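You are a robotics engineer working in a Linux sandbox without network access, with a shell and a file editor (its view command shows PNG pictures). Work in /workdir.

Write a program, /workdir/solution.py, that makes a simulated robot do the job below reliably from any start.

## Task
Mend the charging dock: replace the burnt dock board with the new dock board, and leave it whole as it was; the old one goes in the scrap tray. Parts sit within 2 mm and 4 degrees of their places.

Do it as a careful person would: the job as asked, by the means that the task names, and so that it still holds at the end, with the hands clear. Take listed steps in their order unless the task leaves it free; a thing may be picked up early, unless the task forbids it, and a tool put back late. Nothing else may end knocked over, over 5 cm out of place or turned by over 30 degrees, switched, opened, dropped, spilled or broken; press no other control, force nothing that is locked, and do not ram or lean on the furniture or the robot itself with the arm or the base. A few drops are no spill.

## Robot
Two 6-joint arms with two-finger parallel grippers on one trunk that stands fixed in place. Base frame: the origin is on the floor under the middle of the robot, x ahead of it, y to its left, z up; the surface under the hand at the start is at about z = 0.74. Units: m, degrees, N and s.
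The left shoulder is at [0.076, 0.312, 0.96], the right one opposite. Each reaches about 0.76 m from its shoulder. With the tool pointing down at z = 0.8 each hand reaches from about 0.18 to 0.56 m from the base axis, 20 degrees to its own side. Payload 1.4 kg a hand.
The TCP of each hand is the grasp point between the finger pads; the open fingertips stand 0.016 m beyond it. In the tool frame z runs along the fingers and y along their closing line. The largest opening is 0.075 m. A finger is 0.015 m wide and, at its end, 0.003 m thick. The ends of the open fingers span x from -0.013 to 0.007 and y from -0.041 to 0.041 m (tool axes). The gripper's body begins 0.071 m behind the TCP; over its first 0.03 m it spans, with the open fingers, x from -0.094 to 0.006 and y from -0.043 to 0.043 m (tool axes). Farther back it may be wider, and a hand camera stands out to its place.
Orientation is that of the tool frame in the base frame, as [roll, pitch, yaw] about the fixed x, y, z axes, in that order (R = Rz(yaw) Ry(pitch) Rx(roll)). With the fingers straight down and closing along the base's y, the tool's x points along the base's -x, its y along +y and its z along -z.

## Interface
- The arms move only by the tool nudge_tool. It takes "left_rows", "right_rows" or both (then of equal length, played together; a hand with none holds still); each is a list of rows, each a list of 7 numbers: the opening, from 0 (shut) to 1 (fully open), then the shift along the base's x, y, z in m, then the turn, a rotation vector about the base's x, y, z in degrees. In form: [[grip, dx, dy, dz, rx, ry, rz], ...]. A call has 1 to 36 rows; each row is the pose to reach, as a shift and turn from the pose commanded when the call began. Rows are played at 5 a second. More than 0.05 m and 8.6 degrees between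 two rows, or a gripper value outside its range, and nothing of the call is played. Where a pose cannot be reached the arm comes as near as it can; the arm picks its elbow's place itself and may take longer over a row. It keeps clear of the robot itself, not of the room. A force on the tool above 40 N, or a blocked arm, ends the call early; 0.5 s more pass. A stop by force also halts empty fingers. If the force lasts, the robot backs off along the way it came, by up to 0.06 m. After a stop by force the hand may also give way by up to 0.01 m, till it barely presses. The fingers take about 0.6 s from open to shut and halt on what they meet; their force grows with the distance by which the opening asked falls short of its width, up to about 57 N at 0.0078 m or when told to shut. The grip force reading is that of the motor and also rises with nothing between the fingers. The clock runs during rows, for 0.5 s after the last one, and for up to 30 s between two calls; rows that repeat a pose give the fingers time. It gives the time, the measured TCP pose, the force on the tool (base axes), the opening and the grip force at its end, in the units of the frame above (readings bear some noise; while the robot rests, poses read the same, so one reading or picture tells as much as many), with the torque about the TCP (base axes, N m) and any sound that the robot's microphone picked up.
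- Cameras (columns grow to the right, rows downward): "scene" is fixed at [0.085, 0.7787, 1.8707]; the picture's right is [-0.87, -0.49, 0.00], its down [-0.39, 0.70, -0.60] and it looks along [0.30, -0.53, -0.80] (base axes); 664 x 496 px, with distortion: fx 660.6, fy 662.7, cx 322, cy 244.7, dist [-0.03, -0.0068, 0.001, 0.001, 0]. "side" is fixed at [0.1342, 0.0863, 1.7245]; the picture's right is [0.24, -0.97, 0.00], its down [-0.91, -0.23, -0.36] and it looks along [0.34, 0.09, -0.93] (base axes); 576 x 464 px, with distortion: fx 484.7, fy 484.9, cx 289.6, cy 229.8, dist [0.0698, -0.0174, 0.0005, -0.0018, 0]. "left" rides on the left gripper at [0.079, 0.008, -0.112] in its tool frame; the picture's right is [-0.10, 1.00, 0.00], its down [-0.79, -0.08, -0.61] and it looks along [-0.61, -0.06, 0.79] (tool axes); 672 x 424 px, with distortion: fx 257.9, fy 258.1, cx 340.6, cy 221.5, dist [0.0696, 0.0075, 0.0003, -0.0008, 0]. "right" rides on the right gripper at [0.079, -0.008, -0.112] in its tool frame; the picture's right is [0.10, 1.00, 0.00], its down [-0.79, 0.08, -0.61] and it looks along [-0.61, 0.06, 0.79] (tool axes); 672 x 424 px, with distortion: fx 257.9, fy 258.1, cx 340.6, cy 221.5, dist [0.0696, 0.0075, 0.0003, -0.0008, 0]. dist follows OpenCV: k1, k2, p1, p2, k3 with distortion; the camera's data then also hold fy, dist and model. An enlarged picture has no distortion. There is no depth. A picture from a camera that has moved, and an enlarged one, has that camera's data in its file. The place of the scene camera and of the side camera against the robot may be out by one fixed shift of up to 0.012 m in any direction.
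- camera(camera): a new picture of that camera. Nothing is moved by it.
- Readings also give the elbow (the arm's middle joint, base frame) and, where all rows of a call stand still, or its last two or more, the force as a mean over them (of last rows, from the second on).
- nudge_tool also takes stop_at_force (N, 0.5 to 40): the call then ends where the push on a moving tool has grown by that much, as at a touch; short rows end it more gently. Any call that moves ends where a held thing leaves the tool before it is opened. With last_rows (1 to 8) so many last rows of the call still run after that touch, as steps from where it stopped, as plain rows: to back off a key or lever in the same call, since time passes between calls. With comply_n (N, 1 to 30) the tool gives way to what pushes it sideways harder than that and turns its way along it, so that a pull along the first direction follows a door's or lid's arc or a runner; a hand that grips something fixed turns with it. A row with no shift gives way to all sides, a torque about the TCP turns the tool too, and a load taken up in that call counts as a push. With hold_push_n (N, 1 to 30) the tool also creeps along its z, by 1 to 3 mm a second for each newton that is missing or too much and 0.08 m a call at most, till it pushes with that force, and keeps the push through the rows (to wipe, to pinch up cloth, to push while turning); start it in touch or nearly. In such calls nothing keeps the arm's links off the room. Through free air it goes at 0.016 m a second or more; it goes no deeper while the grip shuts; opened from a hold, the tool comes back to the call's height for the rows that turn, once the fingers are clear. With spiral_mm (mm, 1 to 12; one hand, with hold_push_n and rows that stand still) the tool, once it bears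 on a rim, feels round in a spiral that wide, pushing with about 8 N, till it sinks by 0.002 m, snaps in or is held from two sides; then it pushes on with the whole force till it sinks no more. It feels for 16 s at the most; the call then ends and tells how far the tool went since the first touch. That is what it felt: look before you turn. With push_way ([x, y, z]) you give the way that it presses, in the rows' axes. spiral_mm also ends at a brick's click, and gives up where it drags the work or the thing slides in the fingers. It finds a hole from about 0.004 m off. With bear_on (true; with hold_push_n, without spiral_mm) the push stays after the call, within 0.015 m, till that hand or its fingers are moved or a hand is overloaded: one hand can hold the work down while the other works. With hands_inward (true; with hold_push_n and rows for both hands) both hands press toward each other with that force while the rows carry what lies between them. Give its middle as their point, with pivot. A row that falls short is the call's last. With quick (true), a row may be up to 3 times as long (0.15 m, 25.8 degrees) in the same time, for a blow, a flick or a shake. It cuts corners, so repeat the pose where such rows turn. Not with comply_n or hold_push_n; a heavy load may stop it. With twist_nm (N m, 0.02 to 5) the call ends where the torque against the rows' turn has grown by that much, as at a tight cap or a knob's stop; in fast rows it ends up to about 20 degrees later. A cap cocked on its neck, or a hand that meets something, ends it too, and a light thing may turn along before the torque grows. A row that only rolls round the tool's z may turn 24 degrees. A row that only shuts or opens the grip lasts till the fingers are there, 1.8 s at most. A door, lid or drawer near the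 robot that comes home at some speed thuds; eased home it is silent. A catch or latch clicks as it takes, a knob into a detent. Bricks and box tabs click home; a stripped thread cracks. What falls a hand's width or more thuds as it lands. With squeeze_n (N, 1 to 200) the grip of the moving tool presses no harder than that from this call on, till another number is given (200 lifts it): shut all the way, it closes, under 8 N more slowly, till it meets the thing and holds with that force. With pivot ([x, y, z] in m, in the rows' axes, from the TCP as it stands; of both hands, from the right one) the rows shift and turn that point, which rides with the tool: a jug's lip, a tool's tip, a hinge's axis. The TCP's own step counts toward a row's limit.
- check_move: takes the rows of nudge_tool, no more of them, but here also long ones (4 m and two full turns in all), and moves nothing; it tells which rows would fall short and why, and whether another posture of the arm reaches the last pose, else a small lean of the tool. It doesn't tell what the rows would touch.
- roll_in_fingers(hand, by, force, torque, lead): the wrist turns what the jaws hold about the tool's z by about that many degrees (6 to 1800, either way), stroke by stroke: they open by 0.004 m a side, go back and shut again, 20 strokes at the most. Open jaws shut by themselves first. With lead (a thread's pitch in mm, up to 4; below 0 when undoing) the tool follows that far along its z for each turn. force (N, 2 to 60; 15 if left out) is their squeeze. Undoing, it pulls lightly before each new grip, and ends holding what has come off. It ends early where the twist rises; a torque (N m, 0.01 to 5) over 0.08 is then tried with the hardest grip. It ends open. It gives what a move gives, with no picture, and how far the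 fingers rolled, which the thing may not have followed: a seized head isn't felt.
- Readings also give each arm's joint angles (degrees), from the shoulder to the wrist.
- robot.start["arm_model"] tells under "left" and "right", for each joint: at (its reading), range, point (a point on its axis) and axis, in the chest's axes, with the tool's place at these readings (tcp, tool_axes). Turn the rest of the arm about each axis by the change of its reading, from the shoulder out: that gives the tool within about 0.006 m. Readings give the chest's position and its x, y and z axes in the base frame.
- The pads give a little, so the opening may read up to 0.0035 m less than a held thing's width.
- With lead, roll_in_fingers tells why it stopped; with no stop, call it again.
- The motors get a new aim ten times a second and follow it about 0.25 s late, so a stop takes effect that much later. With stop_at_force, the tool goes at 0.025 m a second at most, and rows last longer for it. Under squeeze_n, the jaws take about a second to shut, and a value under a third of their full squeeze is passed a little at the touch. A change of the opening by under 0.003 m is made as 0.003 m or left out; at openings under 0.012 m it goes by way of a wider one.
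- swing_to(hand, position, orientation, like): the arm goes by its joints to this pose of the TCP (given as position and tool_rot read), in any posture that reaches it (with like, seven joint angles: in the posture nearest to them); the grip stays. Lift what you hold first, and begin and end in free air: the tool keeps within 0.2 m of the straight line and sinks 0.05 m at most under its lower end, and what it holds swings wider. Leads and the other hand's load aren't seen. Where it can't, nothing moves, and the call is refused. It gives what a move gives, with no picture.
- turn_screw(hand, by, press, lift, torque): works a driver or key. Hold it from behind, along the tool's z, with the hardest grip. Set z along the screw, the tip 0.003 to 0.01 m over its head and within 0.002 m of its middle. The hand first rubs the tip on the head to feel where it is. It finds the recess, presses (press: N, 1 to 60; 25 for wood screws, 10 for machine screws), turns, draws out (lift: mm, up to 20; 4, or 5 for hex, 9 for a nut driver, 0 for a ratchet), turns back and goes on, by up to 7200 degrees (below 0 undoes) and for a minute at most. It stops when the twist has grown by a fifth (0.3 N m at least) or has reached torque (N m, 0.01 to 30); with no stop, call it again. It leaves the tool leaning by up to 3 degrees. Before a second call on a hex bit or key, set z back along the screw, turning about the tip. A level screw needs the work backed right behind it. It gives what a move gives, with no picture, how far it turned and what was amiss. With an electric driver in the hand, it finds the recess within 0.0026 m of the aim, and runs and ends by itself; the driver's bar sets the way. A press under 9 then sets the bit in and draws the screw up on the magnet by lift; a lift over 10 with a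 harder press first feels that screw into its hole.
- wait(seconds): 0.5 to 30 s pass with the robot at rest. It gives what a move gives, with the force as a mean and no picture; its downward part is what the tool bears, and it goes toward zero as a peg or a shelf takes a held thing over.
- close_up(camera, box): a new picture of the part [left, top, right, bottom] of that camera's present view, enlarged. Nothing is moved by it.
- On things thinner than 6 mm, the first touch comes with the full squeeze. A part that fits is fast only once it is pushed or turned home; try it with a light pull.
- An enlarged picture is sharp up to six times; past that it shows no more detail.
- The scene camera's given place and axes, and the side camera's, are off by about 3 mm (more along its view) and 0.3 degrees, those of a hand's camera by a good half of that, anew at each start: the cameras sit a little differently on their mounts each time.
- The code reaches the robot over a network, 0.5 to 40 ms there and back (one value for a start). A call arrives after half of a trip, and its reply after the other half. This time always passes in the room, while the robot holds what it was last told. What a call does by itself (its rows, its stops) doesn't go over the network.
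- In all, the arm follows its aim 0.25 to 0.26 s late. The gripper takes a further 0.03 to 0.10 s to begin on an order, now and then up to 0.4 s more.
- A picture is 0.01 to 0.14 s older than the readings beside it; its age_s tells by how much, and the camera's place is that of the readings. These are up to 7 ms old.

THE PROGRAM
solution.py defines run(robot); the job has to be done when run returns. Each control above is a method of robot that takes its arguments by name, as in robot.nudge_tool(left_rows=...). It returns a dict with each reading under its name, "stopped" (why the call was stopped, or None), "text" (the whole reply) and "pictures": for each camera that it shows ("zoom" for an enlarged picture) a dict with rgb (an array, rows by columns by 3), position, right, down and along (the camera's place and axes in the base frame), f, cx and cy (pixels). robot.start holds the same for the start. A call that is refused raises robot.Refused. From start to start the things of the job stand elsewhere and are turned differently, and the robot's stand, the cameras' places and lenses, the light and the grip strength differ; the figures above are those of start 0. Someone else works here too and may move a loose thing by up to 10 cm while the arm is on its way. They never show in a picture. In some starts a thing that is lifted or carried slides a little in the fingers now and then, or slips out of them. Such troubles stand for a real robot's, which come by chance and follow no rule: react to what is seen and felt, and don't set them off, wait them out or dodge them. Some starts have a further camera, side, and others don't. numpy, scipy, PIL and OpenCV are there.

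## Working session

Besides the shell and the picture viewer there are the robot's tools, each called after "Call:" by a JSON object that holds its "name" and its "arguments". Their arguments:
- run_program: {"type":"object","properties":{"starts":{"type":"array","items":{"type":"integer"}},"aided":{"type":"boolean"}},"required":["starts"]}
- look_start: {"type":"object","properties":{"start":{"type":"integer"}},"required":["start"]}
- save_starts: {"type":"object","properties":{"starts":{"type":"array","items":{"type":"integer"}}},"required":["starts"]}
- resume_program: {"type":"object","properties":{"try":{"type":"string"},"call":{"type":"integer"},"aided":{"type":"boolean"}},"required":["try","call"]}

Start 0 reads:
clock: 0.0
left_position: [0.2496, 0.4732, 1.0127]
left_tool_rot: [179.2, 0.2, -179.9]
left_wrist_force: [-0.1, -1.0, 0.5]
left_ft_torque: [-0.03, 0.01, 0.01]
left_grip_width: 0.075
left_grasp_force: 0.1
left_joint angles: [-36.3, 3.8, 0.0, 93.2, 82.3, 90.6, -36.2]
left_elbow: [0.0899, 0.3221, 1.223]
right_position: [0.304, -0.1364, 0.9678]
right_tool_rot: [179.6, 0.1, -179.8]
right_wrist_force: [-0.7, 0.4, 0.8]
right_ft_torque: [-0.04, 0.0, 0.03]
right_grip_width: 0.075
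right_grasp_force: 0.1
right_joint angles: [29.5, 12.8, 0.0, 93.1, 73.9, 89.7, 29.3]
right_elbow: [0.128, -0.261, 1.2168]
chest position: [-0.0001, 0.0, 0.96]
chest axes: [[1.0, -0.0002, 0.0], [0.0002, 1.0, 0.0], [0.0, 0.0, 1.0]]
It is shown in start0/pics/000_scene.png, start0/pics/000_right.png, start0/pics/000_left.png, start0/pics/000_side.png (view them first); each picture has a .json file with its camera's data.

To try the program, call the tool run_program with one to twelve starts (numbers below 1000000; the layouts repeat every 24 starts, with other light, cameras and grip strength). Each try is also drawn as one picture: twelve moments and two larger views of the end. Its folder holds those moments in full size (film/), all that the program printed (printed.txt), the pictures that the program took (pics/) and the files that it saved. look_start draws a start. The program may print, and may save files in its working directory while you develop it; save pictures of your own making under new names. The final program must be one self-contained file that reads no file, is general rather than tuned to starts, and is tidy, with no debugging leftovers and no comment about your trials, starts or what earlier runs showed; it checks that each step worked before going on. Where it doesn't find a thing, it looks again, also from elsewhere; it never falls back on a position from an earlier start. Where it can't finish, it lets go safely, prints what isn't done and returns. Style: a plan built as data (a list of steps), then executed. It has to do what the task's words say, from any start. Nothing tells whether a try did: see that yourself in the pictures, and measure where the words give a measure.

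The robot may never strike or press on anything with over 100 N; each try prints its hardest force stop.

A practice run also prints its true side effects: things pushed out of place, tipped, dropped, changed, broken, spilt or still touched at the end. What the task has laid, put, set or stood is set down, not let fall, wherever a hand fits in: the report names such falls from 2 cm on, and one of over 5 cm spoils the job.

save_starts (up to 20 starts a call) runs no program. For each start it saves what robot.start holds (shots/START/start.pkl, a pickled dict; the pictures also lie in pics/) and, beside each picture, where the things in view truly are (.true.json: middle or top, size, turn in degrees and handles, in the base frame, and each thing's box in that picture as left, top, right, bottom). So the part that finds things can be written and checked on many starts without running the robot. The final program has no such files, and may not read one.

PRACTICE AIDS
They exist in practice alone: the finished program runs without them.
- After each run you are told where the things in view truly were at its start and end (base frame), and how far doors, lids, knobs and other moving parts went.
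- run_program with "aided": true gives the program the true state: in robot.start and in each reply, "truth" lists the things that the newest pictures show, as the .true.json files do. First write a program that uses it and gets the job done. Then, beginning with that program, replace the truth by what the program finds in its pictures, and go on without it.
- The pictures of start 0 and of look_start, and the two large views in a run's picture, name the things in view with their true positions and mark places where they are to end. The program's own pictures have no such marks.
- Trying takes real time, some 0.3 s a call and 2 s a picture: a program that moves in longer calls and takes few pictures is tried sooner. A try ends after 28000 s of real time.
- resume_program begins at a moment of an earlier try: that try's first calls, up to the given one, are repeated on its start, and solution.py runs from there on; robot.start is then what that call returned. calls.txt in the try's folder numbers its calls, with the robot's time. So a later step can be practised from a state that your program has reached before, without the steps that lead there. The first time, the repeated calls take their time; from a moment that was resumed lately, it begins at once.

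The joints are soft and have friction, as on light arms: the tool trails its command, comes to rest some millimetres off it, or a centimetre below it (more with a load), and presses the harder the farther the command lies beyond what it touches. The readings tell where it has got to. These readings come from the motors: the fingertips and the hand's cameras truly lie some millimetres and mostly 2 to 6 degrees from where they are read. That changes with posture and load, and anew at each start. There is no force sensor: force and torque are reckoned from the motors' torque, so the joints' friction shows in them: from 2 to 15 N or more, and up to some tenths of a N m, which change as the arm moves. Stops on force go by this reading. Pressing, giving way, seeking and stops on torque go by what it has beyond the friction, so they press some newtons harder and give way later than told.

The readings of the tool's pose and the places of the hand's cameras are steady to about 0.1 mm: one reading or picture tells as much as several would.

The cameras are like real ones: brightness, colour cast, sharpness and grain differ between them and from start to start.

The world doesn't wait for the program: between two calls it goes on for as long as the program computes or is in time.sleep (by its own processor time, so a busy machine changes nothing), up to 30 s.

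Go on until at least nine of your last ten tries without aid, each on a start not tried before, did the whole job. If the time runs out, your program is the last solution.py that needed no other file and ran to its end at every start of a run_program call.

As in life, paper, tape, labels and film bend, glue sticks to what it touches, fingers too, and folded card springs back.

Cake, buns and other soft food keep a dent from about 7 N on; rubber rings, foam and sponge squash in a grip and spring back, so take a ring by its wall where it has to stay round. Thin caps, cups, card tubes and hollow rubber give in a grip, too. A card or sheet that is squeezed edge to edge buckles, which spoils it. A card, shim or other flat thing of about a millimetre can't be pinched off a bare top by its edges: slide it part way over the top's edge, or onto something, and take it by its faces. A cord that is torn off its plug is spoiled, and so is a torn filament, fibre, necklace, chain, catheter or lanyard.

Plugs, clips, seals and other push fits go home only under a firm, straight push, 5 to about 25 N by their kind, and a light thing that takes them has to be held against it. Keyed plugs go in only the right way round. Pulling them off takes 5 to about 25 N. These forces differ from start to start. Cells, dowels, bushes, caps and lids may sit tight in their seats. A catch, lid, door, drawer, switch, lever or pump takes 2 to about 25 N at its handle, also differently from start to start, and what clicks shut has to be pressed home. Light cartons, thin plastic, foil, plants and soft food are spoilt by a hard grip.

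```bash
cd /workdir; ls -laR . | head -50; cat start0/pics/*.json; nproc; free -g; python3 -c "import cv2, scipy, numpy; print(cv2.__version__, scipy.__version__, numpy.__version__)"
```

```text
.:
total 16
drwxr-xr-x  4 agent agent 4096 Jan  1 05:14 .
drwxr-xr-x 22 root  root  4096 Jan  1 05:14 ..
drwxr-xr-x  2 agent agent 4096 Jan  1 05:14 pics
drwxr-xr-x  3 agent agent 4096 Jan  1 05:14 start0

./pics:
total 8
drwxr-xr-x 2 agent agent 4096 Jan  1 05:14 .
drwxr-xr-x 4 agent agent 4096 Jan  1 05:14 ..

./start0:
total 12
drwxr-xr-x 3 agent agent 4096 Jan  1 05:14 .
drwxr-xr-x 4 agent agent 4096 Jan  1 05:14 ..
drwxr-xr-x 2 agent agent 4096 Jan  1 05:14 pics

./start0/pics:
total 1520
drwxr-xr-x 2 agent agent   4096 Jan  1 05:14 .
drwxr-xr-x 3 agent agent   4096 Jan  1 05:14 ..
-rw-r--r-- 1 agent agent    276 Jan  1  1970 000_left.json
-rw-r--r-- 1 agent agent 340705 Jan  1  1970 000_left.png
-rw-r--r-- 1 agent agent    276 Jan  1  1970 000_right.json
-rw-r--r-- 1 agent agent 398492 Jan  1  1970 000_right.png
-rw-r--r-- 1 agent agent    273 Jan  1  1970 000_scene.json
-rw-r--r-- 1 agent agent 451870 Jan  1  1970 000_scene.png
-rw-r--r-- 1 agent agent    277 Jan  1  1970 000_side.json
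-rw-r--r-- 1 agent agent 330446 Jan  1  1970 000_side.png
{"position": [0.1703, 0.4786, 1.1239], "right": [0.0939, 0.9954, 0.0164], "down": [0.785, -0.0842, 0.6137], "along": [0.6122, -0.0447, -0.7895], "f": 257.9, "cx": 340.6, "cy": 221.5, "fy": 258.1, "dist": [0.0696, 0.0075, 0.0003, -0.0008, 0], "model": "radial", "age_s": 0.027}{"position": [0.2247, -0.1451, 1.0805], "right": [-0.1032, 0.9946, 0.0077], "down": [0.7855, 0.0768, 0.614], "along": [0.6101, 0.0694, -0.7893], "f": 257.9, "cx": 340.6, "cy": 221.5, "fy": 258.1, "dist": [0.0696, 0.0075, 0.0003, -0.0008, 0], "model": "radial", "age_s": 0.019}{"position": [0.085, 0.7787, 1.8707], "right": [-0.8726, -0.4885, 0.0], "down": [-0.3893, 0.6954, -0.6041], "along": [0.2951, -0.5271, -0.7969], "f": 660.6, "cx": 322.0, "cy": 244.7, "fy": 662.7, "dist": [-0.03, -0.0068, 0.001, 0.001, 0], "model": "radial", "age_s": 0.037}{"position": [0.1342, 0.0863, 1.7245], "right": [0.2424, -0.9702, 0.0], "down": [-0.9069, -0.2266, -0.3552], "along": [0.3446, 0.0861, -0.9348], "f": 484.7, "cx": 289.6, "cy": 229.8, "fy": 484.9, "dist": [0.0698, -0.0174, 0.0005, -0.0018, 0], "model": "radial", "age_s": 0.048}2
               total        used        free      shared  buff/cache   available
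Mem:               3           0           3           0           0           3
Swap:              0           0           0
4.12.0 1.16.1 2.3.5
```

View /workdir/start0/pics/000_scene.png

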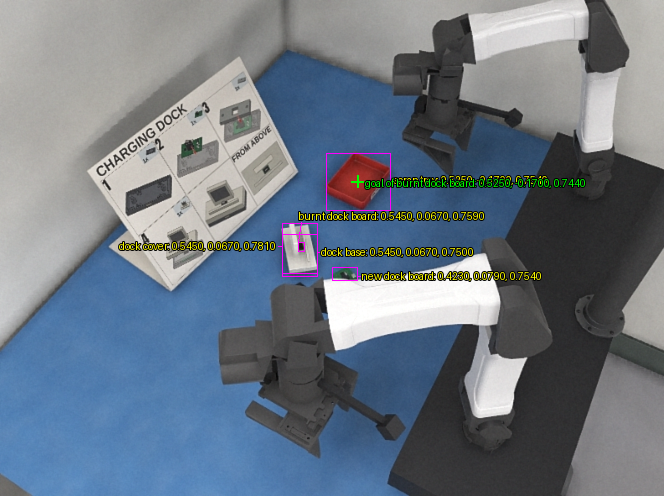

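View /workdir/start0/pics/000_right.png

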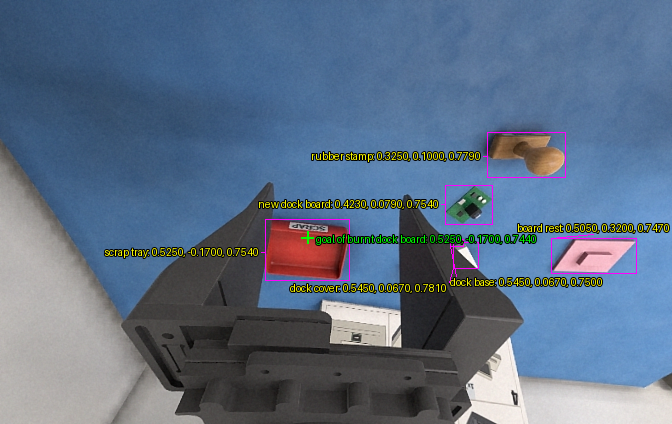

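View /workdir/start0/pics/000_left.png

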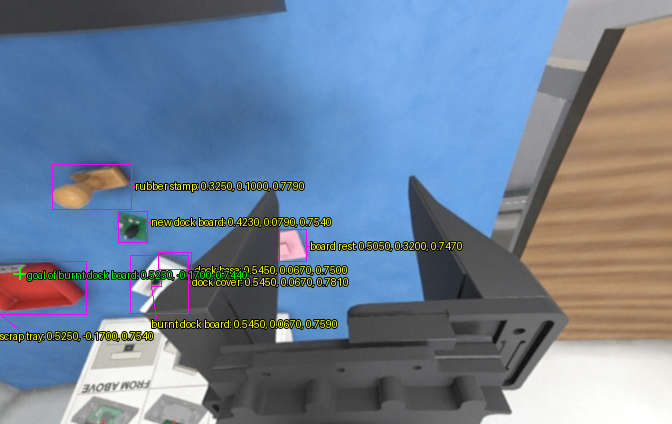

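View /workdir/start0/pics/000_side.png

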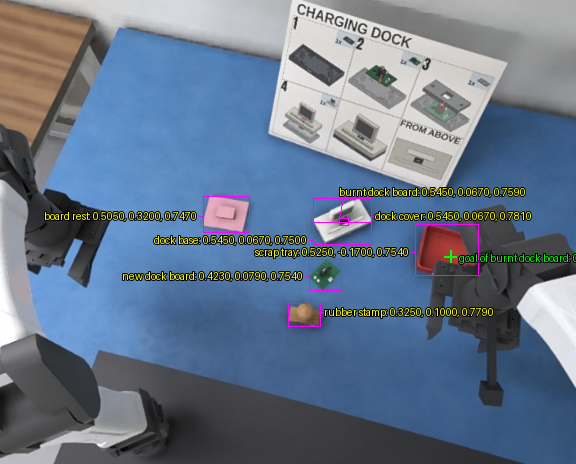

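Call:
{"name": "save_starts", "arguments": {"starts": [0,1,2,3,4,5,6,7,8,9,10,11,12,13,14,15,16,17,18,19]}}

```text
shots/0: start.pkl, pics/000_scene.true.json, pics/000_right.true.json, pics/000_left.true.json, pics/000_side.true.json
shots/1: start.pkl, pics/000_scene.true.json, pics/000_right.true.json, pics/000_left.true.json, pics/000_side.true.json
shots/2: start.pkl, pics/000_scene.true.json, pics/000_right.true.json, pics/000_left.true.json, pics/000_side.true.json
shots/3: start.pkl, pics/000_scene.true.json, pics/000_right.true.json, pics/000_left.true.json, pics/000_side.true.json
shots/4: start.pkl, pics/000_scene.true.json, pics/000_right.true.json, pics/000_left.true.json, pics/000_side.true.json
shots/5: start.pkl, pics/000_scene.true.json, pics/000_right.true.json, pics/000_left.true.json, pics/000_side.true.json
shots/6: start.pkl, pics/000_scene.true.json, pics/000_right.true.json, pics/000_left.true.json, pics/000_side.true.json
shots/7: start.pkl, pics/000_scene.true.json, pics/000_right.true.json, pics/000_left.true.json, pics/000_side.true.json
shots/8: start.pkl, pics/000_scene.true.json, pics/000_right.true.json, pics/000_left.true.json, pics/000_side.true.json
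shots/9: start.pkl, pics/000_scene.true.json, pics/000_right.true.json, pics/000_left.true.json, pics/000_side.true.json
shots/10: start.pkl, pics/000_scene.true.json, pics/000_right.true.json, pics/000_left.true.json, pics/000_side.true.json
shots/11: start.pkl, pics/000_scene.true.json, pics/000_right.true.json, pics/000_left.true.json, pics/000_side.true.json
shots/12: start.pkl, pics/000_scene.true.json, pics/000_right.true.json, pics/000_left.true.json, pics/000_side.true.json
shots/13: start.pkl, pics/000_scene.true.json, pics/000_right.true.json, pics/000_left.true.json, pics/000_side.true.json
shots/14: start.pkl, pics/000_scene.true.json, pics/000_right.true.json, pics/000_left.true.json, pics/000_side.true.json
shots/15: start.pkl, pics/000_scene.true.json, pics/000_right.true.json, pics/000_left.true.json, pics/000_side.true.json
shots/16: start.pkl, pics/000_scene.true.json, pics/000_right.true.json, pics/000_left.true.json, pics/000_side.true.json
shots/17: start.pkl, pics/000_scene.true.json, pics/000_right.true.json, pics/000_left.true.json, pics/000_side.true.json
shots/18: start.pkl, pics/000_scene.true.json, pics/000_right.true.json, pics/000_left.true.json, pics/000_side.true.json
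shots/19: start.pkl, pics/000_scene.true.json, pics/000_right.true.json, pics/000_left.true.json, pics/000_side.true.json
```

Call:
{"name": "save_starts", "arguments": {"starts": [20,21,22,23]}}

```text
shots/20: start.pkl, pics/000_scene.true.json, pics/000_right.true.json, pics/000_left.true.json, pics/000_side.true.json
shots/21: start.pkl, pics/000_scene.true.json, pics/000_right.true.json, pics/000_left.true.json, pics/000_side.true.json
shots/22: start.pkl, pics/000_scene.true.json, pics/000_right.true.json, pics/000_left.true.json, pics/000_side.true.json
shots/23: start.pkl, pics/000_scene.true.json, pics/000_right.true.json, pics/000_left.true.json, pics/000_side.true.json
```

```bash
cd /workdir; ls shots/0 shots/0/pics; cat shots/0/pics/000_side.true.json; echo; python3 -c "
import pickle
d=pickle.load(open('shots/0/start.pkl','rb'))
for k,v in d.items():
    if k=='pictures':
        for c,p in v.items(): print(c,{a:(b if a!='rgb' else b.shape) for a,b in p.items()})
    else: print(k,':',v)
"
```

```text
shots/0:
pics
start.pkl

shots/0/pics:
000_left.json
000_left.png
000_left.true.json
000_right.json
000_right.png
000_right.true.json
000_scene.json
000_scene.png
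000_scene.true.json
000_side.json
000_side.png
000_side.true.json
{"time_s": 0.0, "things": [{"name": "dock base", "centre": [0.545, 0.067, 0.75], "size": [0.112, 0.058, 0.02], "yaw": -50.0, "tilt": 0, "foot_top_z": [0.74, 0.76], "box": [313, 222, 371, 245]}, {"name": "new dock board", "centre": [0.423, 0.079, 0.754], "size": [0.056, 0.04, 0.029], "yaw": 150.0, "tilt": 0, "foot_top_z": [0.74, 0.768], "box": [309, 259, 341, 290]}, {"name": "dock cover", "centre": [0.545, 0.067, 0.781], "size": [0.112, 0.058, 0.062], "yaw": -50.0, "tilt": 0, "foot_top_z": [0.75, 0.812], "box": [313, 198, 371, 244]}, {"name": "burnt dock board", "centre": [0.545, 0.067, 0.759], "size": [0.056, 0.04, 0.029], "yaw": -50.0, "tilt": 0, "foot_top_z": [0.744, 0.773], "box": [339, 218, 348, 225]}, {"name": "dock scrap", "top": [0.525, -0.17, 0.744], "size": [0.124, 0.094], "yaw": -93.0}, {"name": "rubber stamp", "centre": [0.325, 0.1, 0.779], "size": [0.062, 0.032, 0.078], "yaw": -86.0, "tilt": 0, "foot_top_z": [0.74, 0.818], "handles": [[0.325, 0.1, 0.801]], "box": [288, 303, 320, 326]}, {"name": "scrap tray", "centre": [0.525, -0.17, 0.754], "size": [0.13, 0.1, 0.028], "yaw": -93.0, "tilt": 0, "foot_top_z": [0.74, 0.768], "box": [415, 224, 478, 275]}, {"name": "board rest", "centre": [0.505, 0.32, 0.747], "size": [0.09, 0.072, 0.014], "yaw": -86.0, "tilt": 0, "foot_top_z": [0.74, 0.754], "box": [203, 196, 249, 232]}]}
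stopped : None
text : clock: 0.0
left_position: [0.2496, 0.4732, 1.0127]
left_tool_rot: [179.2, 0.2, -179.9]
left_wrist_force: [-0.1, -1.0, 0.5]
left_ft_torque: [-0.03, 0.01, 0.01]
left_grip_width: 0.075
left_grasp_force: 0.1
left_joint angles: [-36.3, 3.8, 0.0, 93.2, 82.3, 90.6, -36.2]
left_elbow: [0.0899, 0.3221, 1.223]
right_position: [0.304, -0.1364, 0.9678]
right_tool_rot: [179.6, 0.1, -179.8]
right_wrist_force: [-0.7, 0.4, 0.8]
right_ft_torque: [-0.04, 0.0, 0.03]
right_grip_width: 0.075
right_grasp_force: 0.1
right_joint angles: [29.5, 12.8, 0.0, 93.1, 73.9, 89.7, 29.3]
right_elbow: [0.128, -0.261, 1.2168]
chest position: [-0.0001, 0.0, 0.96]
chest axes: [[1.0, -0.0002, 0.0], [0.0002, 1.0, 0.0], [0.0, 0.0, 1.0]]
clock : 0.0
left_position : [0.2496, 0.4732, 1.0127]
left_tool_rot : [179.2, 0.2, -179.9]
left_wrist_force : [-0.1, -1.0, 0.5]
left_ft_torque : [-0.03, 0.01, 0.01]
left_grip_width : 0.075
left_grasp_force : 0.1
left_joint angles : [-36.3, 3.8, 0.0, 93.2, 82.3, 90.6, -36.2]
left_elbow : [0.0899, 0.3221, 1.223]
right_position : [0.304, -0.1364, 0.9678]
right_tool_rot : [179.6, 0.1, -179.8]
right_wrist_force : [-0.7, 0.4, 0.8]
right_ft_torque : [-0.04, 0.0, 0.03]
right_grip_width : 0.075
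right_grasp_force : 0.1
right_joint angles : [29.5, 12.8, 0.0, 93.1, 73.9, 89.7, 29.3]
right_elbow : [0.128, -0.261, 1.2168]
chest position : [-0.0001, 0.0, 0.96]
chest axes : [[1.0, -0.0002, 0.0], [0.0002, 1.0, 0.0], [0.0, 0.0, 1.0]]
scene {'position': array([0.085 , 0.7787, 1.8707]), 'right': array([-0.8726, -0.4885,  0.    ]), 'down': array([-0.3893,  0.6954, -0.6041]), 'along': array([ 0.2951, -0.5271, -0.7969]), 'f': 660.6, 'cx': 322.0, 'cy': 244.7, 'fy': 662.7, 'dist': array([-0.03  , -0.0068,  0.001 ,  0.001 ,  0.    ]), 'model': 'radial', 'age_s': 0.037, 'rgb': (496, 664, 3)}
right {'position': array([ 0.2247, -0.1451,  1.0805]), 'right': array([-0.1032,  0.9946,  0.0077]), 'down': array([0.7855, 0.0768, 0.614 ]), 'along': array([ 0.6101,  0.0694, -0.7893]), 'f': 257.9, 'cx': 340.6, 'cy': 221.5, 'fy': 258.1, 'dist': array([ 0.0696,  0.0075,  0.0003, -0.0008,  0.    ]), 'model': 'radial', 'age_s': 0.019, 'rgb': (424, 672, 3)}
left {'position': array([0.1703, 0.4786, 1.1239]), 'right': array([0.0939, 0.9954, 0.0164]), 'down': array([ 0.785 , -0.0842,  0.6137]), 'along': array([ 0.6122, -0.0447, -0.7895]), 'f': 257.9, 'cx': 340.6, 'cy': 221.5, 'fy': 258.1, 'dist': array([ 0.0696,  0.0075,  0.0003, -0.0008,  0.    ]), 'model': 'radial', 'age_s': 0.027, 'rgb': (424, 672, 3)}
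side {'position': array([0.1342, 0.0863, 1.7245]), 'right': array([ 0.2424, -0.9702,  0.    ]), 'down': array([-0.9069, -0.2266, -0.3552]), 'along': array([ 0.3446,  0.0861, -0.9348]), 'f': 484.7, 'cx': 289.6, 'cy': 229.8, 'fy': 484.9, 'dist': array([ 0.0698, -0.0174,  0.0005, -0.0018,  0.    ]), 'model': 'radial', 'age_s': 0.048, 'rgb': (464, 576, 3)}
arm_model : {'left': {'at': [-36.27, 3.84, 0.0, 93.21, 82.32, 90.57, -36.16], 'range': [[-148.0, 173.0], [-88.0, 118.0], [0.0, 0.0], [2.0, 175.0], [-88.0, 88.0], [2.0, 178.0], [-118.0, 118.0]], 'point': [[0.06, 0.3, -0.0409], [0.0761, 0.3118, 0.0], [0.0761, 0.3118, 0.0], [0.0904, 0.3223, 0.2634], [0.2924, 0.4705, 0.2929], [0.3248, 0.4944, 0.2193], [0.2931, 0.4715, 0.1836]], 'axis': [[0.0, 0.0, -1.0], [-0.5916, 0.8062, 0.0], [0.0, 0.0, 0.0], [-0.5916, 0.8062, 0.0], [-0.5916, 0.8062, 0.0], [0.8062, 0.5916, 0.0111], [-0.0031, -0.0145, 0.9999]], 'slides': [False, False, False, False, False, False, False], 'tcp': [0.2495, 0.4733, 0.0525], 'tool_axes': [[-1.0, -0.0019, -0.0031], [-0.002, 0.9999, 0.0145], [0.0031, 0.0145, -0.9999]]}, 'right': {'at': [29.49, 12.76, 0.0, 93.13, 73.87, 89.72, 29.26], 'range': [[-148.0, 173.0], [-88.0, 118.0], [0.0, 0.0], [2.0, 175.0], [-88.0, 88.0], [2.0, 178.0], [-118.0, 118.0]], 'point': [[0.06, -0.3, -0.0409], [0.0774, -0.2901, 0.0], [0.0774, -0.2901, 0.0], [0.1281, -0.2614, 0.2575], [0.3475, -0.1373, 0.2481], [0.3822, -0.1178, 0.1743], [0.3479, -0.137, 0.1388]], 'axis': [[0.0, 0.0, 1.0], [-0.4923, 0.8704, 0.0], [0.0, 0.0, 0.0], [-0.4923, 0.8704, 0.0], [-0.4923, 0.8704, 0.0], [-0.8704, -0.4923, -0.0043], [0.0013, 0.0063, -1.0]], 'slides': [False, False, False, False, False, False, False], 'tcp': [0.3041, -0.1363, 0.0078], 'tool_axes': [[-1.0, -0.004, -0.0013], [-0.004, 1.0, 0.0063], [0.0013, 0.0063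, -1.0]]}}
```

```bash
cd /workdir; python3 -c "
import json,glob
for s in range(24):
    seen={}
    for f in sorted(glob.glob(f'shots/{s}/pics/*.true.json')):
        d=json.load(open(f))
        d=d if isinstance(d,list) else d.get('things',d)
        for t in d: seen[t['name']]=t
    print('---',s)
    for n,t in sorted(seen.items()):
        print('  ',{k:v for k,v in t.items() if k!='box'})
" | head -120
```

```text
--- 0
   {'name': 'board rest', 'centre': [0.505, 0.32, 0.747], 'size': [0.09, 0.072, 0.014], 'yaw': -86.0, 'tilt': 0, 'foot_top_z': [0.74, 0.754]}
   {'name': 'burnt dock board', 'centre': [0.545, 0.067, 0.759], 'size': [0.056, 0.04, 0.029], 'yaw': -50.0, 'tilt': 0, 'foot_top_z': [0.744, 0.773]}
   {'name': 'dock base', 'centre': [0.545, 0.067, 0.75], 'size': [0.112, 0.058, 0.02], 'yaw': -50.0, 'tilt': 0, 'foot_top_z': [0.74, 0.76]}
   {'name': 'dock cover', 'centre': [0.545, 0.067, 0.781], 'size': [0.112, 0.058, 0.062], 'yaw': -50.0, 'tilt': 0, 'foot_top_z': [0.75, 0.812]}
   {'name': 'dock scrap', 'top': [0.525, -0.17, 0.744], 'size': [0.124, 0.094], 'yaw': -93.0}
   {'name': 'new dock board', 'centre': [0.423, 0.079, 0.754], 'size': [0.056, 0.04, 0.029], 'yaw': 150.0, 'tilt': 0, 'foot_top_z': [0.74, 0.768]}
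   {'name': 'rubber stamp', 'centre': [0.325, 0.1, 0.779], 'size': [0.062, 0.032, 0.078], 'yaw': -86.0, 'tilt': 0, 'foot_top_z': [0.74, 0.818], 'handles': [[0.325, 0.1, 0.801]]}
   {'name': 'scrap tray', 'centre': [0.525, -0.17, 0.754], 'size': [0.13, 0.1, 0.028], 'yaw': -93.0, 'tilt': 0, 'foot_top_z': [0.74, 0.768]}
--- 1
   {'name': 'board rest', 'centre': [0.505, 0.37, 0.747], 'size': [0.09, 0.072, 0.014], 'yaw': -86.0, 'tilt': 0, 'foot_top_z': [0.74, 0.754]}
   {'name': 'burnt dock board', 'centre': [0.527, 0.126, 0.759], 'size': [0.056, 0.04, 0.029], 'yaw': -134.0, 'tilt': 0, 'foot_top_z': [0.744, 0.773]}
   {'name': 'dock base', 'centre': [0.527, 0.126, 0.75], 'size': [0.112, 0.058, 0.02], 'yaw': -134.0, 'tilt': 0, 'foot_top_z': [0.74, 0.76]}
   {'name': 'dock cover', 'centre': [0.527, 0.126, 0.781], 'size': [0.112, 0.058, 0.062], 'yaw': -134.0, 'tilt': 0, 'foot_top_z': [0.75, 0.812]}
   {'name': 'dock scrap', 'top': [0.525, -0.12, 0.744], 'size': [0.124, 0.094], 'yaw': -93.0}
   {'name': 'new dock board', 'centre': [0.464, 0.251, 0.754], 'size': [0.056, 0.04, 0.029], 'yaw': 50.0, 'tilt': 0, 'foot_top_z': [0.74, 0.768]}
   {'name': 'rubber stamp', 'centre': [0.325, 0.15, 0.779], 'size': [0.062, 0.032, 0.078], 'yaw': -86.0, 'tilt': 0, 'foot_top_z': [0.74, 0.818], 'handles': [[0.325, 0.15, 0.801]]}
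   {'name': 'scrap tray', 'centre': [0.525, -0.12, 0.754], 'size': [0.13, 0.1, 0.028], 'yaw': -93.0, 'tilt': 0, 'foot_top_z': [0.74, 0.768]}
--- 2
   {'name': 'board rest', 'centre': [0.505, 0.27, 0.747], 'size': [0.09, 0.072, 0.014], 'yaw': -86.0, 'tilt': 0, 'foot_top_z': [0.74, 0.754]}
   {'name': 'burnt dock board', 'centre': [0.48, 0.028, 0.759], 'size': [0.056, 0.04, 0.029], 'yaw': -97.0, 'tilt': 0, 'foot_top_z': [0.744, 0.773]}
   {'name': 'dock base', 'centre': [0.48, 0.028, 0.75], 'size': [0.112, 0.058, 0.02], 'yaw': -97.0, 'tilt': 0, 'foot_top_z': [0.74, 0.76]}
   {'name': 'dock cover', 'centre': [0.48, 0.028, 0.781], 'size': [0.112, 0.058, 0.062], 'yaw': -97.0, 'tilt': 0, 'foot_top_z': [0.75, 0.812]}
   {'name': 'dock scrap', 'top': [0.525, -0.22, 0.744], 'size': [0.124, 0.094], 'yaw': -93.0}
   {'name': 'leaflet', 'centre': [0.727, 0.097, 0.873], 'size': [0.42, 0.193, 0.265], 'yaw': -83.0, 'tilt': 0, 'foot_top_z': [0.74, 1.005]}
   {'name': 'new dock board', 'centre': [0.529, 0.163, 0.754], 'size': [0.056, 0.04, 0.029], 'yaw': 31.0, 'tilt': 0, 'foot_top_z': [0.74, 0.768]}
   {'name': 'rubber stamp', 'centre': [0.325, 0.05, 0.779], 'size': [0.062, 0.032, 0.078], 'yaw': -86.0, 'tilt': 0, 'foot_top_z': [0.74, 0.818], 'handles': [[0.325, 0.05, 0.801]]}
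   {'name': 'scrap tray', 'centre': [0.525, -0.22, 0.754], 'size': [0.13, 0.1, 0.028], 'yaw': -93.0, 'tilt': 0, 'foot_top_z': [0.74, 0.768]}
--- 3
   {'name': 'board rest', 'centre': [0.657, 0.278, 0.747], 'size': [0.09, 0.072, 0.014], 'yaw': -109.0, 'tilt': 0, 'foot_top_z': [0.74, 0.754]}
   {'name': 'burnt dock board', 'centre': [0.507, 0.103, 0.759], 'size': [0.056, 0.04, 0.029], 'yaw': -67.0, 'tilt': 0, 'foot_top_z': [0.744, 0.773]}
   {'name': 'dock base', 'centre': [0.507, 0.103, 0.75], 'size': [0.112, 0.058, 0.02], 'yaw': -67.0, 'tilt': 0, 'foot_top_z': [0.74, 0.76]}
   {'name': 'dock cover', 'centre': [0.507, 0.103, 0.781], 'size': [0.112, 0.058, 0.062], 'yaw': -67.0, 'tilt': 0, 'foot_top_z': [0.75, 0.812]}
   {'name': 'dock scrap', 'top': [0.656, 0.066, 0.744], 'size': [0.124, 0.094], 'yaw': 130.0}
   {'name': 'new dock board', 'centre': [0.698, 0.303, 0.76], 'size': [0.056, 0.04, 0.029], 'yaw': -25.0, 'tilt': 0, 'foot_top_z': [0.746, 0.775]}
   {'name': 'rubber stamp', 'centre': [0.425, 0.1, 0.779], 'size': [0.062, 0.032, 0.078], 'yaw': -86.0, 'tilt': 0, 'foot_top_z': [0.74, 0.818], 'handles': [[0.425, 0.1, 0.801]]}
   {'name': 'scrap tray', 'centre': [0.656, 0.066, 0.754], 'size': [0.13, 0.1, 0.028], 'yaw': 130.0, 'tilt': 0, 'foot_top_z': [0.74, 0.768]}
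--- 4
   {'name': 'board rest', 'centre': [0.505, 0.37, 0.747], 'size': [0.09, 0.072, 0.014], 'yaw': -86.0, 'tilt': 0, 'foot_top_z': [0.74, 0.754]}
   {'name': 'burnt dock board', 'centre': [0.427, 0.087, 0.759], 'size': [0.056, 0.04, 0.029], 'yaw': -102.0, 'tilt': 0, 'foot_top_z': [0.744, 0.773]}
   {'name': 'dock base', 'centre': [0.427, 0.087, 0.75], 'size': [0.112, 0.058, 0.02], 'yaw': -102.0, 'tilt': 0, 'foot_top_z': [0.74, 0.76]}
   {'name': 'dock cover', 'centre': [0.427, 0.087, 0.781], 'size': [0.112, 0.058, 0.062], 'yaw': -102.0, 'tilt': 0, 'foot_top_z': [0.75, 0.812]}
   {'name': 'dock scrap', 'top': [0.525, -0.12, 0.744], 'size': [0.124, 0.094], 'yaw': -93.0}
   {'name': 'new dock board', 'centre': [0.549, 0.156, 0.754], 'size': [0.056, 0.04, 0.029], 'yaw': -76.0, 'tilt': 0, 'foot_top_z': [0.74, 0.768]}
   {'name': 'rubber stamp', 'centre': [0.325, 0.15, 0.779], 'size': [0.062, 0.032, 0.078], 'yaw': -86.0, 'tilt': 0, 'foot_top_z': [0.74, 0.818], 'handles': [[0.325, 0.15, 0.801]]}
   {'name': 'scrap tray', 'centre': [0.525, -0.12, 0.754], 'size': [0.13, 0.1, 0.028], 'yaw': -93.0, 'tilt': 0, 'foot_top_z': [0.74, 0.768]}
--- 5
   {'name': 'board rest', 'centre': [0.546, 0.348, 0.747], 'size': [0.09, 0.072, 0.014], 'yaw': -111.0, 'tilt': 0, 'foot_top_z': [0.74, 0.754]}
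   {'name': 'burnt dock board', 'centre': [0.568, 0.129, 0.759], 'size': [0.056, 0.04, 0.029], 'yaw': -114.0, 'tilt': 0, 'foot_top_z': [0.744, 0.773]}
   {'name': 'dock base', 'centre': [0.568, 0.129, 0.75], 'size': [0.112, 0.058, 0.02], 'yaw': -114.0, 'tilt': 0, 'foot_top_z': [0.74, 0.76]}
   {'name': 'dock cover', 'centre': [0.568, 0.129, 0.781], 'size': [0.112, 0.058, 0.062], 'yaw': -114.0, 'tilt': 0, 'foot_top_z': [0.75, 0.812]}
   {'name': 'dock scrap', 'top': [0.525, -0.17, 0.744], 'size': [0.124, 0.094], 'yaw': -93.0}
   {'name': 'new dock board', 'centre': [0.52, 0.42, 0.758], 'size': [0.056, 0.04, 0.029], 'yaw': -95.0, 'tilt': 9, 'foot_top_z': [0.74, 0.777]}
   {'name': 'rubber stamp', 'centre': [0.325, 0.1, 0.779], 'size': [0.062, 0.032, 0.078], 'yaw': -86.0, 'tilt': 0, 'foot_top_z': [0.74, 0.818], 'handles': [[0.325, 0.1, 0.801]]}
   {'name': 'scrap tray', 'centre': [0.525, -0.17, 0.754], 'size': [0.13, 0.1, 0.028], 'yaw': -93.0, 'tilt': 0, 'foot_top_z': [0.74, 0.768]}
--- 6
   {'name': 'board rest', 'centre': [0.555, 0.32, 0.747], 'size': [0.09, 0.072, 0.014], 'yaw': -86.0, 'tilt': 0, 'foot_top_z': [0.74, 0.754]}
   {'name': 'burnt dock board', 'centre': [0.518, 0.109, 0.759], 'size': [0.056, 0.04, 0.029], 'yaw': -119.0, 'tilt': 0, 'foot_top_z': [0.744, 0.773]}
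   {'name': 'dock base', 'centre': [0.518, 0.109, 0.75], 'size': [0.112, 0.058, 0.02], 'yaw': -119.0, 'tilt': 0, 'foot_top_z': [0.74, 0.76]}
   {'name': 'dock cover', 'centre': [0.518, 0.109, 0.781], 'size': [0.112, 0.058, 0.062], 'yaw': -119.0, 'tilt': 0, 'foot_top_z': [0.75, 0.812]}
   {'name': 'dock scrap', 'top': [0.575, -0.17, 0.744], 'size': [0.124, 0.094], 'yaw': -93.0}
   {'name': 'new dock board', 'centre': [0.634, 0.346, 0.754], 'size': [0.056, 0.04, 0.029], 'yaw': 30.0, 'tilt': 0, 'foot_top_z': [0.74, 0.768]}
   {'name': 'rubber stamp', 'centre': [0.375, 0.1, 0.779], 'size': [0.062, 0.032, 0.078], 'yaw': -86.0, 'tilt': 0, 'foot_top_z': [0.74, 0.818], 'handles': [[0.375, 0.1, 0.801]]}
   {'name': 'scrap tray', 'centre': [0.575, -0.17, 0.754], 'size': [0.13, 0.1, 0.028], 'yaw': -93.0, 'tilt': 0, 'foot_top_z': [0.74, 0.768]}
--- 7
   {'name': 'board rest', 'centre': [0.655, 0.273, 0.747], 'size': [0.09, 0.072, 0.014], 'yaw': -96.0, 'tilt': 0, 'foot_top_z': [0.74, 0.754]}
   {'name': 'burnt dock board', 'centre': [0.536, 0.18, 0.759], 'size': [0.056, 0.04, 0.029], 'yaw': -55.0, 'tilt': 0, 'foot_top_z': [0.744, 0.773]}
   {'name': 'dock base', 'centre': [0.536, 0.18, 0.75], 'size': [0.112, 0.058, 0.02], 'yaw': -55.0, 'tilt': 0, 'foot_top_z': [0.74, 0.76]}
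   {'name': 'dock cover', 'centre': [0.536, 0.18, 0.781], 'size': [0.112, 0.058, 0.062], 'yaw': -55.0, 'tilt': 0, 'foot_top_z': [0.75, 0.812]}
   {'name': 'dock scrap', 'top': [0.575, -0.17, 0.744], 'size': [0.124, 0.094], 'yaw': -93.0}
   {'name': 'new dock board', 'centre': [0.693, 0.332, 0.758], 'size': [0.056, 0.04, 0.029], 'yaw': 83.0, 'tilt': 8, 'foot_top_z': [0.74, 0.776]}
   {'name': 'rubber stamp', 'centre': [0.375, 0.1, 0.779], 'size': [0.062, 0.032, 0.078], 'yaw': -86.0, 'tilt': 0, 'foot_top_z': [0.74, 0.818], 'handles': [[0.375, 0.1, 0.801]]}
   {'name': 'scrap tray', 'centre': [0.575, -0.17, 0.754], 'size': [0.13, 0.1, 0.028], 'yaw': -93.0, 'tilt': 0, 'foot_top_z': [0.74, 0.768]}
--- 8
   {'name': 'board rest', 'centre': [0.555, 0.32, 0.747], 'size': [0.09, 0.072, 0.014], 'yaw': -86.0, 'tilt': 0, 'foot_top_z': [0.74, 0.754]}
   {'name': 'burnt dock board', 'centre': [0.52, 0.031, 0.759], 'size': [0.056, 0.04, 0.029], 'yaw': -97.0, 'tilt': 0, 'foot_top_z': [0.744, 0.773]}
   {'name': 'dock base', 'centre': [0.52, 0.031, 0.75], 'size': [0.112, 0.058, 0.02], 'yaw': -97.0, 'tilt': 0, 'foot_top_z': [0.74, 0.76]}
   {'name': 'dock cover', 'centre': [0.52, 0.031, 0.781], 'size': [0.112, 0.058, 0.062], 'yaw': -97.0, 'tilt': 0, 'foot_top_z': [0.75, 0.812]}
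   {'name': 'dock scrap', 'top': [0.575, -0.17, 0.744], 'size': [0.124, 0.094], 'yaw': -93.0}
   {'name': 'new dock board', 'centre': [0.584, 0.204, 0.754], 'size': [0.056, 0.04, 0.029], 'yaw': -175.0, 'tilt': 0, 'foot_top_z': [0.74, 0.768]}
   {'name': 'rubber stamp', 'centre': [0.375, 0.1, 0.779], 'size': [0.062, 0.032, 0.078], 'yaw': -86.0, 'tilt': 0, 'foot_top_z': [0.74, 0.818], 'handles': [[0.375, 0.1, 0.801]]}
   {'name': 'scrap tray', 'centre': [0.575, -0.17, 0.754], 'size': [0.13, 0.1, 0.028], 'yaw': -93.0, 'tilt': 0, 'foot_top_z': [0.74, 0.768]}
--- 9
   {'name': 'board rest', 'centre': [0.491, 0.337, 0.747], 'size': [0.09, 0.072, 0.014], 'yaw': -114.0, 'tilt': 0, 'foot_top_z': [0.74, 0.754]}
   {'name': 'burnt dock board', 'centre': [0.567, 0.19, 0.759], 'size': [0.056, 0.04, 0.029], 'yaw': -80.0, 'tilt': 0, 'foot_top_z': [0.744, 0.773]}
   {'name': 'dock base', 'centre': [0.567, 0.19, 0.75], 'size': [0.112, 0.058, 0.02], 'yaw': -80.0, 'tilt': 0, 'foot_top_z': [0.74, 0.76]}
   {'name': 'dock cover', 'centre': [0.567, 0.19, 0.781], 'size': [0.112, 0.058, 0.062], 'yaw': -80.0, 'tilt': 0, 'foot_top_z': [0.75, 0.812]}
   {'name': 'dock scrap', 'top': [0.525, -0.12, 0.744], 'size': [0.124, 0.094], 'yaw': -93.0}
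   {'name': 'leaflet', 'centre': [0.725, 0.169, 0.873], 'size': [0.42, 0.193, 0.265], 'yaw': -88.0, 'tilt': 0, 'foot_top_z': [0.74, 1.005]}
   {'name': 'new dock board', 'centre': [0.502, 0.389, 0.759], 'size': [0.056, 0.04, 0.029], 'yaw': 150.0, 'tilt': 13, 'foot_top_z': [0.74, 0.778]}
   {'name': 'rubber stamp', 'centre': [0.325, 0.15, 0.779], 'size': [0.062, 0.032, 0.078], 'yaw': -86.0, 'tilt': 0, 'foot_top_z': [0.74, 0.818], 'handles': [[0.325, 0.15, 0.801]]}
   {'name': 'scrap tray', 'centre': [0.525, -0.12, 0.754], 'size': [0.13, 0.1, 0.028], 'yaw': -93.0, 'tilt': 0, 'foot_top_z': [0.74, 0.768]}
--- 10
   {'name': 'board rest', 'centre': [0.505, 0.32, 0.747], 'size': [0.09, 0.072, 0.014], 'yaw': -86.0, 'tilt': 0, 'foot_top_z': [0.74, 0.754]}
   {'name': 'burnt dock board', 'centre': [0.443, 0.128, 0.759], 'size': [0.056, 0.04, 0.029], 'yaw': -93.0, 'tilt': 0, 'foot_top_z': [0.744, 0.773]}
   {'name': 'dock base', 'centre': [0.443, 0.128, 0.75], 'size': [0.112, 0.058, 0.02], 'yaw': -93.0, 'tilt': 0, 'foot_top_z': [0.74, 0.76]}
   {'name': 'dock cover', 'centre': [0.443, 0.128, 0.781], 'size': [0.112, 0.058, 0.062], 'yaw': -93.0, 'tilt': 0, 'foot_top_z': [0.75, 0.812]}
   {'name': 'dock scrap', 'top': [0.525, -0.17, 0.744], 'size': [0.124, 0.094], 'yaw': -93.0}
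   {'name': 'new dock board', 'centre': [0.601, 0.258, 0.754], 'size': [0.056, 0.04, 0.029], 'yaw': 16.0, 'tilt': 0, 'foot_top_z': [0.74, 0.768]}
   {'name': 'rubber stamp', 'centre': [0.325, 0.1, 0.779], 'size': [0.062, 0.032, 0.078], 'yaw': -86.0, 'tilt': 0, 'foot_top_z': [0.74, 0.818], 'handles': [[0.325, 0.1, 0.801]]}
   {'name': 'scrap tray', 'centre': [0.525, -0.17, 0.754], 'size': [0.13, 0.1, 0.028], 'yaw': -93.0, 'tilt': 0, 'foot_top_z': [0.74, 0.768]}
--- 11
   {'name': 'board rest', 'centre': [0.505, 0.27, 0.747], 'size': [0.09, 0.072, 0.014], 'yaw': -86.0, 'tilt': 0, 'foot_top_z': [0.74, 0.754]}
   {'name': 'burnt dock board', 'centre': [0.431, 0.141, 0.759], 'size': [0.056, 0.04, 0.029], 'yaw': -69.0, 'tilt': 0, 'foot_top_z': [0.744, 0.773]}
   {'name': 'dock base', 'centre': [0.431, 0.141, 0.75], 'size': [0.112, 0.058, 0.02], 'yaw': -69.0, 'tilt': 0, 'foot_top_z': [0.74, 0.76]}
   {'name': 'dock cover', 'centre': [0.431, 0.141, 0.781], 'size': [0.112, 0.058, 0.062], 'yaw': -69.0, 'tilt': 0, 'foot_top_z': [0.75, 0.812]}
   {'name': 'dock scrap', 'top': [0.525, -0.22, 0.744], 'size': [0.124, 0.094], 'yaw': -93.0}
   {'name': 'new dock board', 'centre': [0.564, 0.145, 0.754], 'size': [0.056, 0.04, 0.029], 'yaw': 123.0, 'tilt': 0, 'foot_top_z': [0.74, 0.768]}
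   {'name': 'rubber stamp', 'centre': [0.325, 0.05, 0.779], 'size': [0.062, 0.032, 0.078], 'yaw': -86.0, 'tilt': 0, 'foot_top_z': [0.74, 0.818], 'handles': [[0.325, 0.05, 0.801]]}
   {'name': 'scrap tray', 'centre': [0.525, -0.22, 0.754], 'size': [0.13, 0.1, 0.028], 'yaw': -93.0, 'tilt': 0, 'foot_top_z': [0.74, 0.768]}
--- 12
   {'name': 'board rest', 'centre': [0.53, 0.315, 0.747], 'size': [0.09, 0.072, 0.014], 'yaw': -101.0, 'tilt': 0, 'foot_top_z': [0.74, 0.754]}
   {'name': 'burnt dock board', 'centre': [0.44, -0.001, 0.759], 'size': [0.056, 0.04, 0.029], 'yaw': -72.0, 'tilt': 0, 'foot_top_z': [0.744, 0.773]}
   {'name': 'dock base', 'centre': [0.44, -0.001, 0.75], 'size': [0.112, 0.058, 0.02], 'yaw': -72.0, 'tilt': 0, 'foot_top_z': [0.74, 0.76]}
   {'name': 'dock cover', 'centre': [0.44, -0.001, 0.781], 'size': [0.112, 0.058, 0.062], 'yaw': -72.0, 'tilt': 0, 'foot_top_z': [0.75, 0.812]}
   {'name': 'dock scrap', 'top': [0.525, -0.22, 0.744], 'size': [0.124, 0.094], 'yaw': -93.0}
   {'name': 'leaflet', 'centre': [0.726, -0.083, 0.873], 'size': [0.42, 0.193, 0.265], 'yaw': -91.0, 'tilt': 0, 'foot_top_z': [0.74, 1.005]}
   {'name': 'new dock board', 'centre': [0.597, 0.339, 0.758], 'size': [0.056, 0.04, 0.029], 'yaw': 130.0, 'tilt': 6, 'foot_top_z': [0.74, 0.776]}
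   {'name': 'rubber stamp', 'centre': [0.325, 0.05, 0.779], 'size': [0.062, 0.032, 0.078], 'yaw': -86.0, 'tilt': 0, 'foot_top_z': [0.74, 0.818], 'handles': [[0.325, 0.05, 0.801]]}
   {'name': 'scrap tray', 'centre': [0.525, -0.22, 0.754], 'size': [0.13, 0.1, 0.028], 'yaw': -93.0, 'tilt': 0, 'foot_top_z': [0.74, 0.768]}Traceback (most recent call last):
  File "<string>", line 11, in <module>
    print('  ',{k:v for k,v in t.items() if k!='box'})
    ~~~~~^^^^^^^^^^^^^^^^^^^^^^^^^^^^^^^^^^^^^^^^^^^^^
BrokenPipeError: [Errno 32] Broken pipe
```

```bash
cd /workdir; cat > tab.py <<'E'
import json,glob,pickle,sys
for s in range(24):
    seen={}
    for f in sorted(glob.glob(f'shots/{s}/pics/*.true.json')):
        d=json.load(open(f))
        for t in d['things']: seen[t['name']]=t
    st=pickle.load(open(f'shots/{s}/start.pkl','rb'))
    def g(n):
        t=seen.get(n)
        if not t: return '-'
        c=t['centre']; return f"{c[0]:.3f},{c[1]:.3f},{t['foot_top_z'][0]:.3f} y{t['yaw']:.0f} t{t['tilt']}"
    print(s,'dock',g('dock base'),'|new',g('new dock board'),'|rest',g('board rest'),'|tray',g('scrap tray'),'|stamp',g('rubber stamp')[:11],'|leaf',g('leaflet')[:11], sorted(set(seen)-{'dock base','new dock board','board rest','scrap tray','rubber stamp','leaflet','dock cover','burnt dock board','dock scrap'}), 'side' in st['pictures'], st['chest position'])
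E
python3 tab.py
cat > mont.py <<'E'
import cv2,numpy as np,sys
def mont(files,out,cols,scale=1.0):
    ims=[cv2.imread(f) for f in files]
    h=max(i.shape[0] for i in ims); w=max(i.shape[1] for i in ims)
    rows=(len(ims)+cols-1)//cols
    M=np.zeros((rows*h,cols*w,3),np.uint8)
    for k,i in enumerate(ims):
        r,c=divmod(k,cols); M[r*h:r*h+i.shape[0],c*w:c*w+i.shape[1]]=i
    if scale!=1: M=cv2.resize(M,None,fx=scale,fy=scale,interpolation=cv2.INTER_AREA if scale<1 else cv2.INTER_CUBIC)
    cv2.imwrite(out,M)
if __name__=='__main__':
    mont(sys.argv[4:],sys.argv[1],int(sys.argv[2]),float(sys.argv[3]))
E
mkdir -p v; python3 mont.py v/m.png 3 0.85 shots/{1,2,3,5,7,9,14,17,20}/pics/000_scene.png
```

```text
0 dock 0.545,0.067,0.740 y-50 t0 |new 0.423,0.079,0.740 y150 t0 |rest 0.505,0.320,0.740 y-86 t0 |tray 0.525,-0.170,0.740 y-93 t0 |stamp 0.325,0.100 |leaf - [] True [-0.0001, 0.0, 0.96]
1 dock 0.527,0.126,0.740 y-134 t0 |new 0.464,0.251,0.740 y50 t0 |rest 0.505,0.370,0.740 y-86 t0 |tray 0.525,-0.120,0.740 y-93 t0 |stamp 0.325,0.150 |leaf - [] True [0.0001, 0.0, 0.9601]
2 dock 0.480,0.028,0.740 y-97 t0 |new 0.529,0.163,0.740 y31 t0 |rest 0.505,0.270,0.740 y-86 t0 |tray 0.525,-0.220,0.740 y-93 t0 |stamp 0.325,0.050 |leaf 0.727,0.097 [] True [0.0, -0.0001, 0.9601]
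3 dock 0.507,0.103,0.740 y-67 t0 |new 0.698,0.303,0.746 y-25 t0 |rest 0.657,0.278,0.740 y-109 t0 |tray 0.656,0.066,0.740 y130 t0 |stamp 0.425,0.100 |leaf - [] True [-0.0002, 0.0002, 0.9599]
4 dock 0.427,0.087,0.740 y-102 t0 |new 0.549,0.156,0.740 y-76 t0 |rest 0.505,0.370,0.740 y-86 t0 |tray 0.525,-0.120,0.740 y-93 t0 |stamp 0.325,0.150 |leaf - [] True [-0.0001, 0.0002, 0.9601]
5 dock 0.568,0.129,0.740 y-114 t0 |new 0.520,0.420,0.740 y-95 t9 |rest 0.546,0.348,0.740 y-111 t0 |tray 0.525,-0.170,0.740 y-93 t0 |stamp 0.325,0.100 |leaf - [] True [0.0001, -0.0001, 0.9601]
6 dock 0.518,0.109,0.740 y-119 t0 |new 0.634,0.346,0.740 y30 t0 |rest 0.555,0.320,0.740 y-86 t0 |tray 0.575,-0.170,0.740 y-93 t0 |stamp 0.375,0.100 |leaf - [] True [-0.0001, 0.0001, 0.96]
7 dock 0.536,0.180,0.740 y-55 t0 |new 0.693,0.332,0.740 y83 t8 |rest 0.655,0.273,0.740 y-96 t0 |tray 0.575,-0.170,0.740 y-93 t0 |stamp 0.375,0.100 |leaf - [] True [0.0, 0.0002, 0.9601]
8 dock 0.520,0.031,0.740 y-97 t0 |new 0.584,0.204,0.740 y-175 t0 |rest 0.555,0.320,0.740 y-86 t0 |tray 0.575,-0.170,0.740 y-93 t0 |stamp 0.375,0.100 |leaf - [] True [0.0001, -0.0002, 0.9598]
9 dock 0.567,0.190,0.740 y-80 t0 |new 0.502,0.389,0.740 y150 t13 |rest 0.491,0.337,0.740 y-114 t0 |tray 0.525,-0.120,0.740 y-93 t0 |stamp 0.325,0.150 |leaf 0.725,0.169 [] True [0.0, 0.0001, 0.96]
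10 dock 0.443,0.128,0.740 y-93 t0 |new 0.601,0.258,0.740 y16 t0 |rest 0.505,0.320,0.740 y-86 t0 |tray 0.525,-0.170,0.740 y-93 t0 |stamp 0.325,0.100 |leaf - [] True [0.0, -0.0001, 0.9601]
11 dock 0.431,0.141,0.740 y-69 t0 |new 0.564,0.145,0.740 y123 t0 |rest 0.505,0.270,0.740 y-86 t0 |tray 0.525,-0.220,0.740 y-93 t0 |stamp 0.325,0.050 |leaf - [] True [-0.0001, 0.0, 0.9599]
12 dock 0.440,-0.001,0.740 y-72 t0 |new 0.597,0.339,0.740 y130 t6 |rest 0.530,0.315,0.740 y-101 t0 |tray 0.525,-0.220,0.740 y-93 t0 |stamp 0.325,0.050 |leaf 0.726,-0.08 [] True [-0.0001, 0.0001, 0.9602]
13 dock 0.441,0.189,0.740 y-84 t0 |new 0.494,0.071,0.740 y-127 t0 |rest 0.505,0.370,0.740 y-86 t0 |tray 0.525,-0.120,0.740 y-93 t0 |stamp 0.325,0.150 |leaf - [] True [0.0002, -0.0, 0.9601]
14 dock 0.489,-0.047,0.740 y-91 t0 |new 0.557,0.166,0.740 y66 t0 |rest 0.505,0.270,0.740 y-86 t0 |tray 0.525,-0.220,0.740 y-93 t0 |stamp 0.325,0.050 |leaf - [] True [0.0001, -0.0001, 0.96]
15 dock 0.467,0.058,0.740 y-88 t0 |new 0.501,0.261,0.740 y173 t6 |rest 0.563,0.203,0.740 y-92 t0 |tray 0.525,-0.220,0.740 y-93 t0 |stamp 0.325,0.050 |leaf - [] True [0.0, 0.0001, 0.9599]
16 dock 0.439,0.038,0.740 y-103 t0 |new 0.578,0.104,0.740 y17 t0 |rest 0.505,0.220,0.740 y-86 t0 |tray 0.525,-0.270,0.740 y-93 t0 |stamp 0.325,0.000 |leaf - [] True [-0.0001, -0.0001, 0.96]
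17 dock 0.424,0.064,0.740 y-100 t0 |new 0.345,0.330,0.740 y59 t10 |rest 0.382,0.291,0.740 y-124 t0 |tray 0.525,-0.170,0.740 y-93 t0 |stamp 0.325,0.100 |leaf 0.730,0.015 [] True [-0.0001, -0.0001, 0.9601]
18 dock 0.478,0.030,0.740 y-64 t0 |new 0.632,0.266,0.740 y105 t0 |rest 0.555,0.320,0.740 y-86 t0 |tray 0.575,-0.170,0.740 y-93 t0 |stamp 0.375,0.100 |leaf - [] True [0.0002, 0.0, 0.9599]
19 dock 0.455,0.043,0.740 y-80 t0 |new 0.478,0.274,0.740 y68 t6 |rest 0.440,0.228,0.740 y-50 t0 |tray 0.525,-0.270,0.740 y-93 t0 |stamp 0.325,0.000 |leaf - [] True [-0.0002, -0.0002, 0.9601]
20 dock 0.443,0.237,0.740 y-114 t0 |new 0.496,0.068,0.740 y-20 t0 |rest 0.505,0.370,0.740 y-86 t0 |tray 0.525,-0.120,0.740 y-93 t0 |stamp 0.325,0.150 |leaf - [] True [-0.0001, 0.0001, 0.96]
21 dock 0.493,-0.085,0.740 y-74 t0 |new 0.488,0.132,0.740 y85 t0 |rest 0.555,0.170,0.740 y-86 t0 |tray 0.575,-0.320,0.740 y-93 t0 |stamp 0.375,-0.05 |leaf - [] True [-0.0, -0.0, 0.9601]
22 dock 0.481,0.092,0.740 y-132 t0 |new 0.574,-0.036,0.740 y-157 t0 |rest 0.555,0.270,0.740 y-86 t0 |tray 0.575,-0.220,0.740 y-93 t0 |stamp 0.375,0.050 |leaf - [] True [0.0, 0.0, 0.9602]
23 dock 0.493,0.144,0.740 y-102 t0 |new 0.483,0.391,0.740 y42 t8 |rest 0.520,0.354,0.740 y-115 t0 |tray 0.575,-0.170,0.740 y-93 t0 |stamp 0.375,0.100 |leaf - [] True [0.0, -0.0001, 0.96]
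```

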